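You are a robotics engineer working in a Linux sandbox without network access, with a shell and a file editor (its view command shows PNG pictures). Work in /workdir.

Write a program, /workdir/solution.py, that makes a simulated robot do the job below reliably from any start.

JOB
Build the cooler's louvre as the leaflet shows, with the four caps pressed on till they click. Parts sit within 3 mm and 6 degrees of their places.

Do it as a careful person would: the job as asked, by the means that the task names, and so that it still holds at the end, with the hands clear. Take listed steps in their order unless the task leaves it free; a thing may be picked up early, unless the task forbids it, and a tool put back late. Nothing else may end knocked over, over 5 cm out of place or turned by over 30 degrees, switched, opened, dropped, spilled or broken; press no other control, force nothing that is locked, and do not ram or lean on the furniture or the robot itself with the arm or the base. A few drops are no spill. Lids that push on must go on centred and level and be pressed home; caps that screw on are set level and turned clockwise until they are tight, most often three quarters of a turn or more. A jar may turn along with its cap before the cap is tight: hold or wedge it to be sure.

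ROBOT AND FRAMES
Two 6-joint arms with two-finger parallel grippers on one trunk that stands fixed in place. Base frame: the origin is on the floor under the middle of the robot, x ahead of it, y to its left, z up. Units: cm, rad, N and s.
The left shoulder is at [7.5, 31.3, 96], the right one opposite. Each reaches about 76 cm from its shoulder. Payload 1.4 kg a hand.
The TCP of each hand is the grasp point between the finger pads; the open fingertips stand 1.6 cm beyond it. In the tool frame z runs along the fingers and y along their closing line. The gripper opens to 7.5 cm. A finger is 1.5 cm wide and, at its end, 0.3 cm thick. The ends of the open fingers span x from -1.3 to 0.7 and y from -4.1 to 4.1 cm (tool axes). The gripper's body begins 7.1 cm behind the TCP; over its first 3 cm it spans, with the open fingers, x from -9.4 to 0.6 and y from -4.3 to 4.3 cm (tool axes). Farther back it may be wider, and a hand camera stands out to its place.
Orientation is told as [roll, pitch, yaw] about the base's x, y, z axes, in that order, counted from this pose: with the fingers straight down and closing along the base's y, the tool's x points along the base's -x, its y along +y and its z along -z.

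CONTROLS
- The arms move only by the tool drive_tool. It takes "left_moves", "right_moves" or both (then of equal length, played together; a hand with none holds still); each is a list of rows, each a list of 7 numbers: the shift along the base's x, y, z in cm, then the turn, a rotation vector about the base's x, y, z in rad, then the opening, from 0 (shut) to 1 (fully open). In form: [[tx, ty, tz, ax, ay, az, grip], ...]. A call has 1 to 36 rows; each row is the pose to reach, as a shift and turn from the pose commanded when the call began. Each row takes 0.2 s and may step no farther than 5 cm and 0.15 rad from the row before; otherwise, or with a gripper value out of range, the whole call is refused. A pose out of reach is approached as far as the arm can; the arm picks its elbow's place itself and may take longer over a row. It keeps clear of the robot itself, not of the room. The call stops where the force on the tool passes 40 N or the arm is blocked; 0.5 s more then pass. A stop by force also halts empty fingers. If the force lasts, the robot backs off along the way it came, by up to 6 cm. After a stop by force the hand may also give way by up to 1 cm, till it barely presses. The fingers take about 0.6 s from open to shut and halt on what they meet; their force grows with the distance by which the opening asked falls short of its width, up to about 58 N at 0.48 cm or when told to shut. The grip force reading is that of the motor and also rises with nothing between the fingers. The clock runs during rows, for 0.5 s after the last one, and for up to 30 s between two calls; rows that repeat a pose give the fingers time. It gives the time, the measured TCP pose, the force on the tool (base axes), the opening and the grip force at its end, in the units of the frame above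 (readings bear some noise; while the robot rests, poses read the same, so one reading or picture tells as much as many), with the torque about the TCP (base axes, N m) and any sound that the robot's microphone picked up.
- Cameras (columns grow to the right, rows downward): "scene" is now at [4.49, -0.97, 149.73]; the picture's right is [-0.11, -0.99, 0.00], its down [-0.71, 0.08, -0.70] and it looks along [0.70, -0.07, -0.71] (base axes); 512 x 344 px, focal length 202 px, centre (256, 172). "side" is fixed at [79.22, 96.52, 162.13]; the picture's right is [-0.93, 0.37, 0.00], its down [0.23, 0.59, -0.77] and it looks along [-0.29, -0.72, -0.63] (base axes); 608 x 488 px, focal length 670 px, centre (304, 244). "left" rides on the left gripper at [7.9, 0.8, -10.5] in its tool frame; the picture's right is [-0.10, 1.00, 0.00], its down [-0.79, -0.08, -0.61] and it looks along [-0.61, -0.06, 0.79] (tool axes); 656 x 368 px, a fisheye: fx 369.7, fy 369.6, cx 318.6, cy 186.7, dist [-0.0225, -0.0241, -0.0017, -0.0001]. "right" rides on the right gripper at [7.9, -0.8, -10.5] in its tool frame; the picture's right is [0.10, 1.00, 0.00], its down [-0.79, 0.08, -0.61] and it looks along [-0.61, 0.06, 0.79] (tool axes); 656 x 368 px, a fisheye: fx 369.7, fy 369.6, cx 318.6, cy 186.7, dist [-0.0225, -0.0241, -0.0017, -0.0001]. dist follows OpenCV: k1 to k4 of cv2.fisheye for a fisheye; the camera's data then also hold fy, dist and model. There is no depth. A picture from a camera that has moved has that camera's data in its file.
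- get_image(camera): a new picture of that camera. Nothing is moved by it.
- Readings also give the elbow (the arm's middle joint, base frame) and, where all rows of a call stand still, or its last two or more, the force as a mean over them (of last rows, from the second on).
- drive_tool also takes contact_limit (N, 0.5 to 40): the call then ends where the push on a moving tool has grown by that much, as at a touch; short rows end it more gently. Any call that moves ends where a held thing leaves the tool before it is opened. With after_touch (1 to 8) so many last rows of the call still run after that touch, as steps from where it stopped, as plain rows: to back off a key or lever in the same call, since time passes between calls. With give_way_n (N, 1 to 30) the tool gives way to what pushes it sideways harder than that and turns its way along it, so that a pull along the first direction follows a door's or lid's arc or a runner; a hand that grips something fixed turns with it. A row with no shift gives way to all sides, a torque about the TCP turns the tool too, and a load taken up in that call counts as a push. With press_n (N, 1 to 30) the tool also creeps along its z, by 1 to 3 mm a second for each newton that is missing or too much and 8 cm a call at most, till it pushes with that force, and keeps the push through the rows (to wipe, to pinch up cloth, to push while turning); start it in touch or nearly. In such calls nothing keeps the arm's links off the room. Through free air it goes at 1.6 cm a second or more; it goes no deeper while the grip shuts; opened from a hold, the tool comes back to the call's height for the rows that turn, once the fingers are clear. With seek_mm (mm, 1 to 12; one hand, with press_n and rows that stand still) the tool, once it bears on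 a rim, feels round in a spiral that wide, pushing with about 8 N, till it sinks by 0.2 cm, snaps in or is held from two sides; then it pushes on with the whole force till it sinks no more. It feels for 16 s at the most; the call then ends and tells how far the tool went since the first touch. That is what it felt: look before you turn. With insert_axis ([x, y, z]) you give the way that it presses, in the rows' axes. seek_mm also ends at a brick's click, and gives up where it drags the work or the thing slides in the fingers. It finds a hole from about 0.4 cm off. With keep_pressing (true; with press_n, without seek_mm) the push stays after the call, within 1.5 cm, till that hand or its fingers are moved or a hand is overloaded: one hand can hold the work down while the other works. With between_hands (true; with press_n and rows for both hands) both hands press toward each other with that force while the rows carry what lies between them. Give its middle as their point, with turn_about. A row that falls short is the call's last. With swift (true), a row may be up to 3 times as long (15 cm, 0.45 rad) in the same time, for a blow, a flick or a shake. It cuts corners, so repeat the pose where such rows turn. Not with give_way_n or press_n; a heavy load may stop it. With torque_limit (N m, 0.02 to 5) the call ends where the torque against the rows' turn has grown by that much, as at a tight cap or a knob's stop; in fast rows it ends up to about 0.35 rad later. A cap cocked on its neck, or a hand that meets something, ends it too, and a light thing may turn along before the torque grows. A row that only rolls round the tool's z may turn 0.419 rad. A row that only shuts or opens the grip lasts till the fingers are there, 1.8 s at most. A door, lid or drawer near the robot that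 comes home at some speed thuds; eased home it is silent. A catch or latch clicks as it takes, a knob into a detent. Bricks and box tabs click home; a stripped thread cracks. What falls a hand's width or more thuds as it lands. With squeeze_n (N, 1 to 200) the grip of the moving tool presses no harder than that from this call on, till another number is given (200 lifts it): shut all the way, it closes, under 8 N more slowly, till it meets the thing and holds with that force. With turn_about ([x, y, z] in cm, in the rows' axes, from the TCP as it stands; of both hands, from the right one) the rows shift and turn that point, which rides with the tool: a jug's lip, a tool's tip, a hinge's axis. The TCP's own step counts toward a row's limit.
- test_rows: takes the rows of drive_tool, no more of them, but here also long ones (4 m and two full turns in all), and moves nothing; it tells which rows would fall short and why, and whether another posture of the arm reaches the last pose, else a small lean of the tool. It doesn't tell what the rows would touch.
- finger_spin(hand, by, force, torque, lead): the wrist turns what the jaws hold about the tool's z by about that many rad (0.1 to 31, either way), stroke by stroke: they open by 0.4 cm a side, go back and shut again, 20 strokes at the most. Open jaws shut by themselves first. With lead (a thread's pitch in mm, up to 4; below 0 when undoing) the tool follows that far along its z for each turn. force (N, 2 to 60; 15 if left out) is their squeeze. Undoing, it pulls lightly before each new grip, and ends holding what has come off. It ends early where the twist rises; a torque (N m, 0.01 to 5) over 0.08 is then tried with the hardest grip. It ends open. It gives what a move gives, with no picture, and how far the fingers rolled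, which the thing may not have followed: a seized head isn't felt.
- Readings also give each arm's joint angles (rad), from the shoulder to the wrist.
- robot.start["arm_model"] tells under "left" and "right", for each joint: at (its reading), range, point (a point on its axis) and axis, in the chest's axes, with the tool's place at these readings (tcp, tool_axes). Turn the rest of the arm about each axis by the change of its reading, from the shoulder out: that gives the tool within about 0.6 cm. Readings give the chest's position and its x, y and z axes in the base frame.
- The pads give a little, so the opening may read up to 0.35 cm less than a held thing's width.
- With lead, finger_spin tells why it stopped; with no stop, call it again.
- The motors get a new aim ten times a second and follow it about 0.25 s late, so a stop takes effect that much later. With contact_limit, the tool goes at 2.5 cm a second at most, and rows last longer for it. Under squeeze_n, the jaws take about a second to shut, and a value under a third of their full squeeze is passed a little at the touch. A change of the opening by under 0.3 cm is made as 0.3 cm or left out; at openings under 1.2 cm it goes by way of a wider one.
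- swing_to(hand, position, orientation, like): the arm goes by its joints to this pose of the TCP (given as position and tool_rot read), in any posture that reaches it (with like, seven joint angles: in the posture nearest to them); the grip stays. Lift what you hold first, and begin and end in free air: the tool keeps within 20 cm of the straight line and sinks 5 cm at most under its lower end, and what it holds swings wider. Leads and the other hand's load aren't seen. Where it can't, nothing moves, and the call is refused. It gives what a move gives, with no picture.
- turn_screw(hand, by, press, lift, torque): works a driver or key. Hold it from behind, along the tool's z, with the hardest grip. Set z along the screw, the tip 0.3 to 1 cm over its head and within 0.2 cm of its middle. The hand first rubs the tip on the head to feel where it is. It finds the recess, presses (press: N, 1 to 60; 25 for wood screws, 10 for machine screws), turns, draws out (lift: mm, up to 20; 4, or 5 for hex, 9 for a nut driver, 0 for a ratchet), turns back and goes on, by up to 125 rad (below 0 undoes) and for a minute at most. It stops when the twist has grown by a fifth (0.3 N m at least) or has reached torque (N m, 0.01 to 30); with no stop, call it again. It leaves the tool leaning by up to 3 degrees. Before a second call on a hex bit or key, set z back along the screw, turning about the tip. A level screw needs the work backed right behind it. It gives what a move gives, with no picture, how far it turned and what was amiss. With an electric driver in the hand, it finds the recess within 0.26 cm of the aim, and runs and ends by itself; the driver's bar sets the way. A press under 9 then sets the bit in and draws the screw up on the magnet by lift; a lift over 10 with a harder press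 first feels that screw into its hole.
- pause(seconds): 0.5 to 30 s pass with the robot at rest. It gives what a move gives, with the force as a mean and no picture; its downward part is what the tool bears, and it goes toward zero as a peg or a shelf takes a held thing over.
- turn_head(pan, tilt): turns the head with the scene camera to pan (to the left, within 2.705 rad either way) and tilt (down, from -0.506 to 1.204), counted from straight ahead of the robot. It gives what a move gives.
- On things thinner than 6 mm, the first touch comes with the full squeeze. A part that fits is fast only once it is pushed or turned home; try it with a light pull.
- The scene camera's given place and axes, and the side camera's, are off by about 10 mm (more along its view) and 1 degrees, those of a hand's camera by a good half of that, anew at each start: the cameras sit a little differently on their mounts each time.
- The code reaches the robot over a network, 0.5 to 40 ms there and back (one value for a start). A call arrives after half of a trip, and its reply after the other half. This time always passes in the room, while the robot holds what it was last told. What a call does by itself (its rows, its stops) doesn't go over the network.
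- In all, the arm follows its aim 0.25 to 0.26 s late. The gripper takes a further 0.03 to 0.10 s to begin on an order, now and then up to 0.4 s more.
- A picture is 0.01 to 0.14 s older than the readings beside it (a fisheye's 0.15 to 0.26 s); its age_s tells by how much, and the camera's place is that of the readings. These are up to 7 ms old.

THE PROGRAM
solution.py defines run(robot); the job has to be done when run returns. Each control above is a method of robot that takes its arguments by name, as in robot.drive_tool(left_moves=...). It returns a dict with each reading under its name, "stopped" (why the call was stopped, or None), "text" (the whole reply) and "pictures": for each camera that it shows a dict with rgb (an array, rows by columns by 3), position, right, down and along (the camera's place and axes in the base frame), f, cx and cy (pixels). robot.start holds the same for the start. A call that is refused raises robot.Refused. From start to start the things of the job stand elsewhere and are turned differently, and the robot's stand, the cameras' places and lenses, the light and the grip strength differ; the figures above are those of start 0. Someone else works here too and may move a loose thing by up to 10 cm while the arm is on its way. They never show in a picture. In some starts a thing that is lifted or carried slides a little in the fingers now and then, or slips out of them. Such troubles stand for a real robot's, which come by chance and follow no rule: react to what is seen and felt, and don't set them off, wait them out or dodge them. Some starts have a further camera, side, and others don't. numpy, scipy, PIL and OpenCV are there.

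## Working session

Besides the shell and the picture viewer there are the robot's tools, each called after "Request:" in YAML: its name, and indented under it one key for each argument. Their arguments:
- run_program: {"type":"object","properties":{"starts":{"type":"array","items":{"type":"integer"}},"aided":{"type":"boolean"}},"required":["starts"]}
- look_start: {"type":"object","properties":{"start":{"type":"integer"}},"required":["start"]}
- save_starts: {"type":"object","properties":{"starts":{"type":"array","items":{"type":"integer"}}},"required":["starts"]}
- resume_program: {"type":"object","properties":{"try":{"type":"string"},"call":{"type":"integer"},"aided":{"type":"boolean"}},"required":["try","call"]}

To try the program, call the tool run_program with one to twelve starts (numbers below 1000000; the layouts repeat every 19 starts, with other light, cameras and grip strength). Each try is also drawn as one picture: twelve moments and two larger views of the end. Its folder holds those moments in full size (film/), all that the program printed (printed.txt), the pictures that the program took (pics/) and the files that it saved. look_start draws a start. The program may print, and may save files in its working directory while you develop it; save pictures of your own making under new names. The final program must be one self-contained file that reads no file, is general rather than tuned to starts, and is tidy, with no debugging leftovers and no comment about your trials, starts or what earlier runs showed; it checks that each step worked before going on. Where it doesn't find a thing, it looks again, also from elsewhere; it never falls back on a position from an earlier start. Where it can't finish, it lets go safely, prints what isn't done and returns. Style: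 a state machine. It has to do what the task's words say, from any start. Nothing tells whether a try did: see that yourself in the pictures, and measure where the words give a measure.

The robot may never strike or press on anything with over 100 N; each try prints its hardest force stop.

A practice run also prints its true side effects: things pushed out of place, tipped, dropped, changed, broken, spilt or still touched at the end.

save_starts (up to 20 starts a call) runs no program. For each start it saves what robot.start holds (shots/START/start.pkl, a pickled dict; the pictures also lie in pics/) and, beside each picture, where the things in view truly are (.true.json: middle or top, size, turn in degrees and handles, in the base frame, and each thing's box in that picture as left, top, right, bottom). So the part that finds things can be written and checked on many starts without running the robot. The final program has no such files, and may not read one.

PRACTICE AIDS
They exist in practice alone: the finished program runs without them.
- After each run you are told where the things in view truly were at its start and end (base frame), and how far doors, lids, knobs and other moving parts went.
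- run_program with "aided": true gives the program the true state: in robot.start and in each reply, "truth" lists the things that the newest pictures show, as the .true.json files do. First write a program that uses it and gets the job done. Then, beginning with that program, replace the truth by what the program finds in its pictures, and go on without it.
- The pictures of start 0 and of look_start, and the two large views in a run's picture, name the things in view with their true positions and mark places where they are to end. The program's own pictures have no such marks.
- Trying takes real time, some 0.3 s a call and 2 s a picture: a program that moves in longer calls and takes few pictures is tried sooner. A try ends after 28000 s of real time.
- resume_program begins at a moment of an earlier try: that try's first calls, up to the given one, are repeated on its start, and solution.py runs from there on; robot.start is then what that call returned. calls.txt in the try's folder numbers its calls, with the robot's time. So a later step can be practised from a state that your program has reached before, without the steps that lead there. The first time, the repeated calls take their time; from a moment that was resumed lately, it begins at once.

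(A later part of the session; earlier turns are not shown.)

Request:
run_program:
  starts: [46,47,50,52]

```text
start 46: the program ran to its end; ended at 628 s after 332 calls; force stops 0; side effects: none; picture: runs/015_start46/film.png
truly, at the start (base frame, cm): vane middle [58.2, 46.3, 77.1], turned -104.0 degrees; vane middle [57.6, 43.6, 77.1], turned -104.0 degrees; vane middle [56.9, 40.9, 77.1], turned -104.0 degrees; vane middle [56.2, 38.1, 77.1], turned -104.0 degrees; vane middle [55.5, 35.4, 77.1], turned -104.0 degrees; vane middle [54.8, 32.7, 77.1], turned -104.0 degrees; vane middle [54.2, 30.0, 77.1], turned -104.0 degrees; vane middle [53.5, 27.3, 77.1], turned -104.0 degrees; link bar middle [44.8, -27.0, 76.9], turned 116.0 degrees; keeper strip middle [52.6, -23.7, 76.5], turned -82.0 degrees; keeper strip middle [57.9, -23.0, 76.5], turned -82.0 degrees; press cap middle [68.1, -27.1, 75.6], turned -3.0 degrees; press cap middle [40.7, -14.1, 75.6], turned -78.0 degrees; press cap middle [72.5, -19.5, 75.6], turned -79.0 degrees; strip rest middle [55.2, -23.4, 75.4], turned -82.0 degrees
truly, at the end (base frame, cm): vane middle [51.7, 16.1, 77.9], turned -84.0 degrees; vane middle [52.0, 13.3, 77.9], turned -84.0 degrees; vane middle [52.3, 10.5, 77.9], turned -84.0 degrees; vane middle [52.6, 7.7, 77.9], turned -84.0 degrees; vane middle [52.9, 4.9, 77.9], turned -84.0 degrees; vane middle [53.1, 2.1, 77.9], turned -84.0 degrees; vane middle [53.4, -0.6, 77.9], turned -84.0 degrees; vane middle [53.7, -3.4, 77.9], turned -84.0 degrees; link bar middle [52.8, 6.4, 79.3], turned 96.0 degrees; keeper strip middle [52.6, -23.7, 76.5], turned -82.0 degrees; keeper strip middle [57.9, -23.0, 76.5], turned -82.0 degrees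; press cap middle [68.1, -27.1, 75.6], turned -3.0 degrees; press cap middle [40.7, -14.1, 75.6], turned -78.0 degrees; press cap middle [72.5, -19.5, 75.6], turned -79.0 degrees; press cap middle [65.8, -12.3, 75.6], turned -35.0 degrees; vane stand middle [55.7, 36.3, 75.6], turned -103.0 degrees
Trying again: the link bar is not where it was put.
No link bar that a hand can bring to its seat was found.
Not done: 1 x link bar, 2 x keeper strip, 4 x cap

start 47: the program ran to its end; ended at 568 s after 307 calls; force stops 0; side effects: louvre link is still touched; picture: runs/015_start47/film.png
truly, at the start (base frame, cm): vane middle [51.7, 50.6, 75.8], turned -89.0 degrees; vane middle [51.7, 47.8, 75.8], turned -89.0 degrees; vane middle [51.7, 45.0, 75.8], turned -89.0 degrees; vane middle [51.8, 42.2, 75.8], turned -89.0 degrees; vane middle [51.8, 39.4, 75.8], turned -89.0 degrees; vane middle [51.9, 36.6, 75.8], turned -89.0 degrees; vane middle [51.9, 33.8, 75.8], turned -89.0 degrees; vane middle [51.9, 31.0, 75.8], turned -89.0 degrees; link bar middle [40.3, -22.4, 75.6], turned -76.0 degrees; keeper strip middle [50.9, -27.3, 75.2], turned -86.0 degrees; keeper strip middle [56.3, -26.9, 75.2], turned -86.0 degrees; press cap middle [42.0, 6.9, 74.3], turned 93.0 degrees; press cap middle [66.0, -38.3, 74.3], turned -68.0 degrees; press cap middle [65.5, -23.7, 74.3], turned -140.0 degrees; press cap middle [40.2, -37.7, 74.3], turned -91.0 degrees; strip rest middle [53.6, -27.1, 74.1], turned -86.0 degrees
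truly, at the end (base frame, cm): vane middle [53.6, 15.7, 76.5], turned -92.0 degrees; vane middle [53.5, 13.0, 76.5], turned -92.0 degrees; vane middle [53.4, 10.2, 76.5], turned -92.0 degrees; vane middle [53.3, 7.4, 76.5], turned -92.0 degrees; vane middle [53.2, 4.6, 76.5], turned -92.0 degrees; vane middle [53.1, 1.8, 76.5], turned -92.0 degrees; vane middle [52.9, -3.8, 76.5], turned -92.0 degrees; vane middle [53.0, -1.0, 76.5], turned -92.0 degrees; link bar middle [24.4, -39.9, 97.8], turned -120.0 degrees; keeper strip middle [50.9, -27.3, 75.2], turned -86.0 degrees; keeper strip middle [56.3, -26.9, 75.2], turned -86.0 degrees; press cap middle [42.0, 6.9, 74.3], turned 93.0 degrees; press cap middle [66.0, -38.3, 74.3], turned -68.0 degrees; press cap middle [65.5, -23.7, 74.3], turned -140.0 degrees; vane stand middle [51.8, 40.3, 74.2], turned -88.0 degrees; strip rest middle [53.6, -27.1, 74.1], turned -86.0 degrees
Trying again: the link bar does not show in the fingers.
No link bar that a hand can bring to its seat was found.
Not done: 1 x link bar, 2 x keeper strip, 4 x cap

start 50: the program ran to its end; ended at 816 s after 448 calls; force stops 0; side effects: none; picture: runs/015_start50/film.png
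truly, at the start (base frame, cm): vane middle [55.5, 42.6, 76.7], turned -93.0 degrees; vane middle [55.4, 39.8, 76.7], turned -93.0 degrees; vane middle [55.2, 37.0, 76.7], turned -93.0 degrees; vane middle [55.1, 34.2, 76.7], turned -93.0 degrees; vane middle [54.9, 31.4, 76.7], turned -93.0 degrees; vane middle [54.8, 28.6, 76.7], turned -93.0 degrees; vane middle [54.6, 25.8, 76.7], turned -93.0 degrees; vane middle [54.5, 23.0, 76.7], turned -93.0 degrees; link bar middle [40.3, -37.8, 76.5], turned -94.0 degrees; keeper strip middle [46.8, -37.3, 76.1], turned -105.0 degrees; keeper strip middle [52.1, -38.7, 76.1], turned -105.0 degrees; press cap middle [68.5, -19.9, 75.2], turned -128.0 degrees; press cap middle [47.9, -20.3, 75.2], turned 39.0 degrees; press cap middle [65.3, -15.0, 75.2], turned -144.0 degrees; press cap middle [60.3, -51.7, 75.2], turned 154.0 degrees; strip rest middle [49.5, -38.0, 75.0], turned -105.0 degrees
truly, at the end (base frame, cm): vane middle [55.0, 8.1, 77.5], turned -94.0 degrees; vane middle [54.8, 5.3, 77.5], turned -94.0 degrees; vane middle [54.6, 2.5, 77.5], turned -94.0 degrees; vane middle [54.2, -3.1, 77.5], turned -94.0 degrees; vane middle [53.8, -8.7, 77.5], turned -94.0 degrees; vane middle [53.6, -11.5, 77.5], turned -94.0 degrees; vane middle [54.0, -5.9, 77.5], turned -94.0 degrees; vane middle [54.4, -0.3, 77.5], turned -94.0 degrees; link bar middle [54.3, -1.7, 78.9], turned -94.0 degrees; keeper strip middle [61.7, -2.3, 79.5], turned -94.0 degrees; keeper strip middle [47.2, -2.5, 79.6], turned -91.0 degrees; press cap middle [68.5, -19.9, 75.2], turned -128.0 degrees; press cap middle [47.9, -20.3, 75.2], turned 39.0 degrees; press cap middle [65.3, -15.0, 75.2], turned -144.0 degrees; press cap middle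 [60.3, -51.7, 75.2], turned 154.0 degrees; strip rest middle [49.5, -38.0, 75.0], turned -105.0 degrees
Trying again: the keeper strip does not sit in its seat.
Trying again: the keeper strip is not where it was.
No keeper strip that a hand can bring to its seat was found.
Not done: 1 x keeper strip, 4 x cap

start 52: the program ran to its end; ended at 621 s after 318 calls; force stops 0; side effects: louvre vane on the floor; louvre vane on the floor; picture: runs/015_start52/film.png
truly, at the start (base frame, cm): vane middle [43.4, 44.7, 75.9], turned -76.0 degrees; vane middle [44.1, 42.0, 75.9], turned -76.0 degrees; vane middle [44.8, 39.3, 75.9], turned -76.0 degrees; vane middle [45.4, 36.6, 75.9], turned -76.0 degrees; vane middle [46.1, 33.8, 75.9], turned -76.0 degrees; vane middle [46.8, 31.1, 75.9], turned -76.0 degrees; vane middle [47.4, 28.4, 75.9], turned -76.0 degrees; vane middle [48.1, 25.7, 75.9], turned -76.0 degrees; link bar middle [38.4, 9.3, 75.7], turned -76.0 degrees; keeper strip middle [51.2, -29.2, 75.3], turned -89.0 degrees; keeper strip middle [56.6, -29.1, 75.3], turned -89.0 degrees; press cap middle [62.3, -18.7, 74.4], turned 15.0 degrees; press cap middle [39.7, -11.4, 74.4], turned -5.0 degrees; press cap middle [45.1, -34.1, 74.4], turned 157.0 degrees; press cap middle [71.2, -43.0, 74.4], turned -34.0 degrees; strip rest middle [53.9, -29.2, 74.2], turned -89.0 degrees
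truly, at the end (base frame, cm): vane middle [52.9, -4.1, 76.6], turned -91.0 degrees; vane middle [38.1, 45.4, -0.2], turned 165.0 degrees; vane middle [0.0, 29.8, -0.2], turned -57.0 degrees; vane middle [52.8, -7.0, 76.6], turned -91.0 degrees; vane middle [53.0, -1.3, 76.6], turned -91.0 degrees; vane middle [53.0, 1.4, 76.6], turned -91.0 degrees; vane middle [53.0, 4.3, 76.6], turned -91.0 degrees; vane middle [53.0, 7.1, 76.6], turned -91.0 degrees; link bar middle [38.4, 9.3, 75.7], turned -76.0 degrees; keeper strip middle [51.2, -29.2, 75.3], turned -89.0 degrees; keeper strip middle [56.6, -29.1, 75.3], turned -89.0 degrees; press cap middle [62.3, -18.7, 74.4], turned 15.0 degrees; press cap middle [39.7, -11.4, 74.4], turned -5.0 degrees; press cap middle [45.1, -34.1, 74.4], turned 157.0 degrees; press cap middle [71.2, -43.0, 74.4], turned -34.0 degrees; vane stand middle [45.7, 35.4, 74.3], turned -76.0 degrees
Trying again: the vane does not show in the fingers.
Trying again: the vane does not show in the fingers.
No vane that a hand can bring to its seat was found.
Not done: 2 x vane, 1 x link bar, 2 x keeper strip, 4 x cap
```

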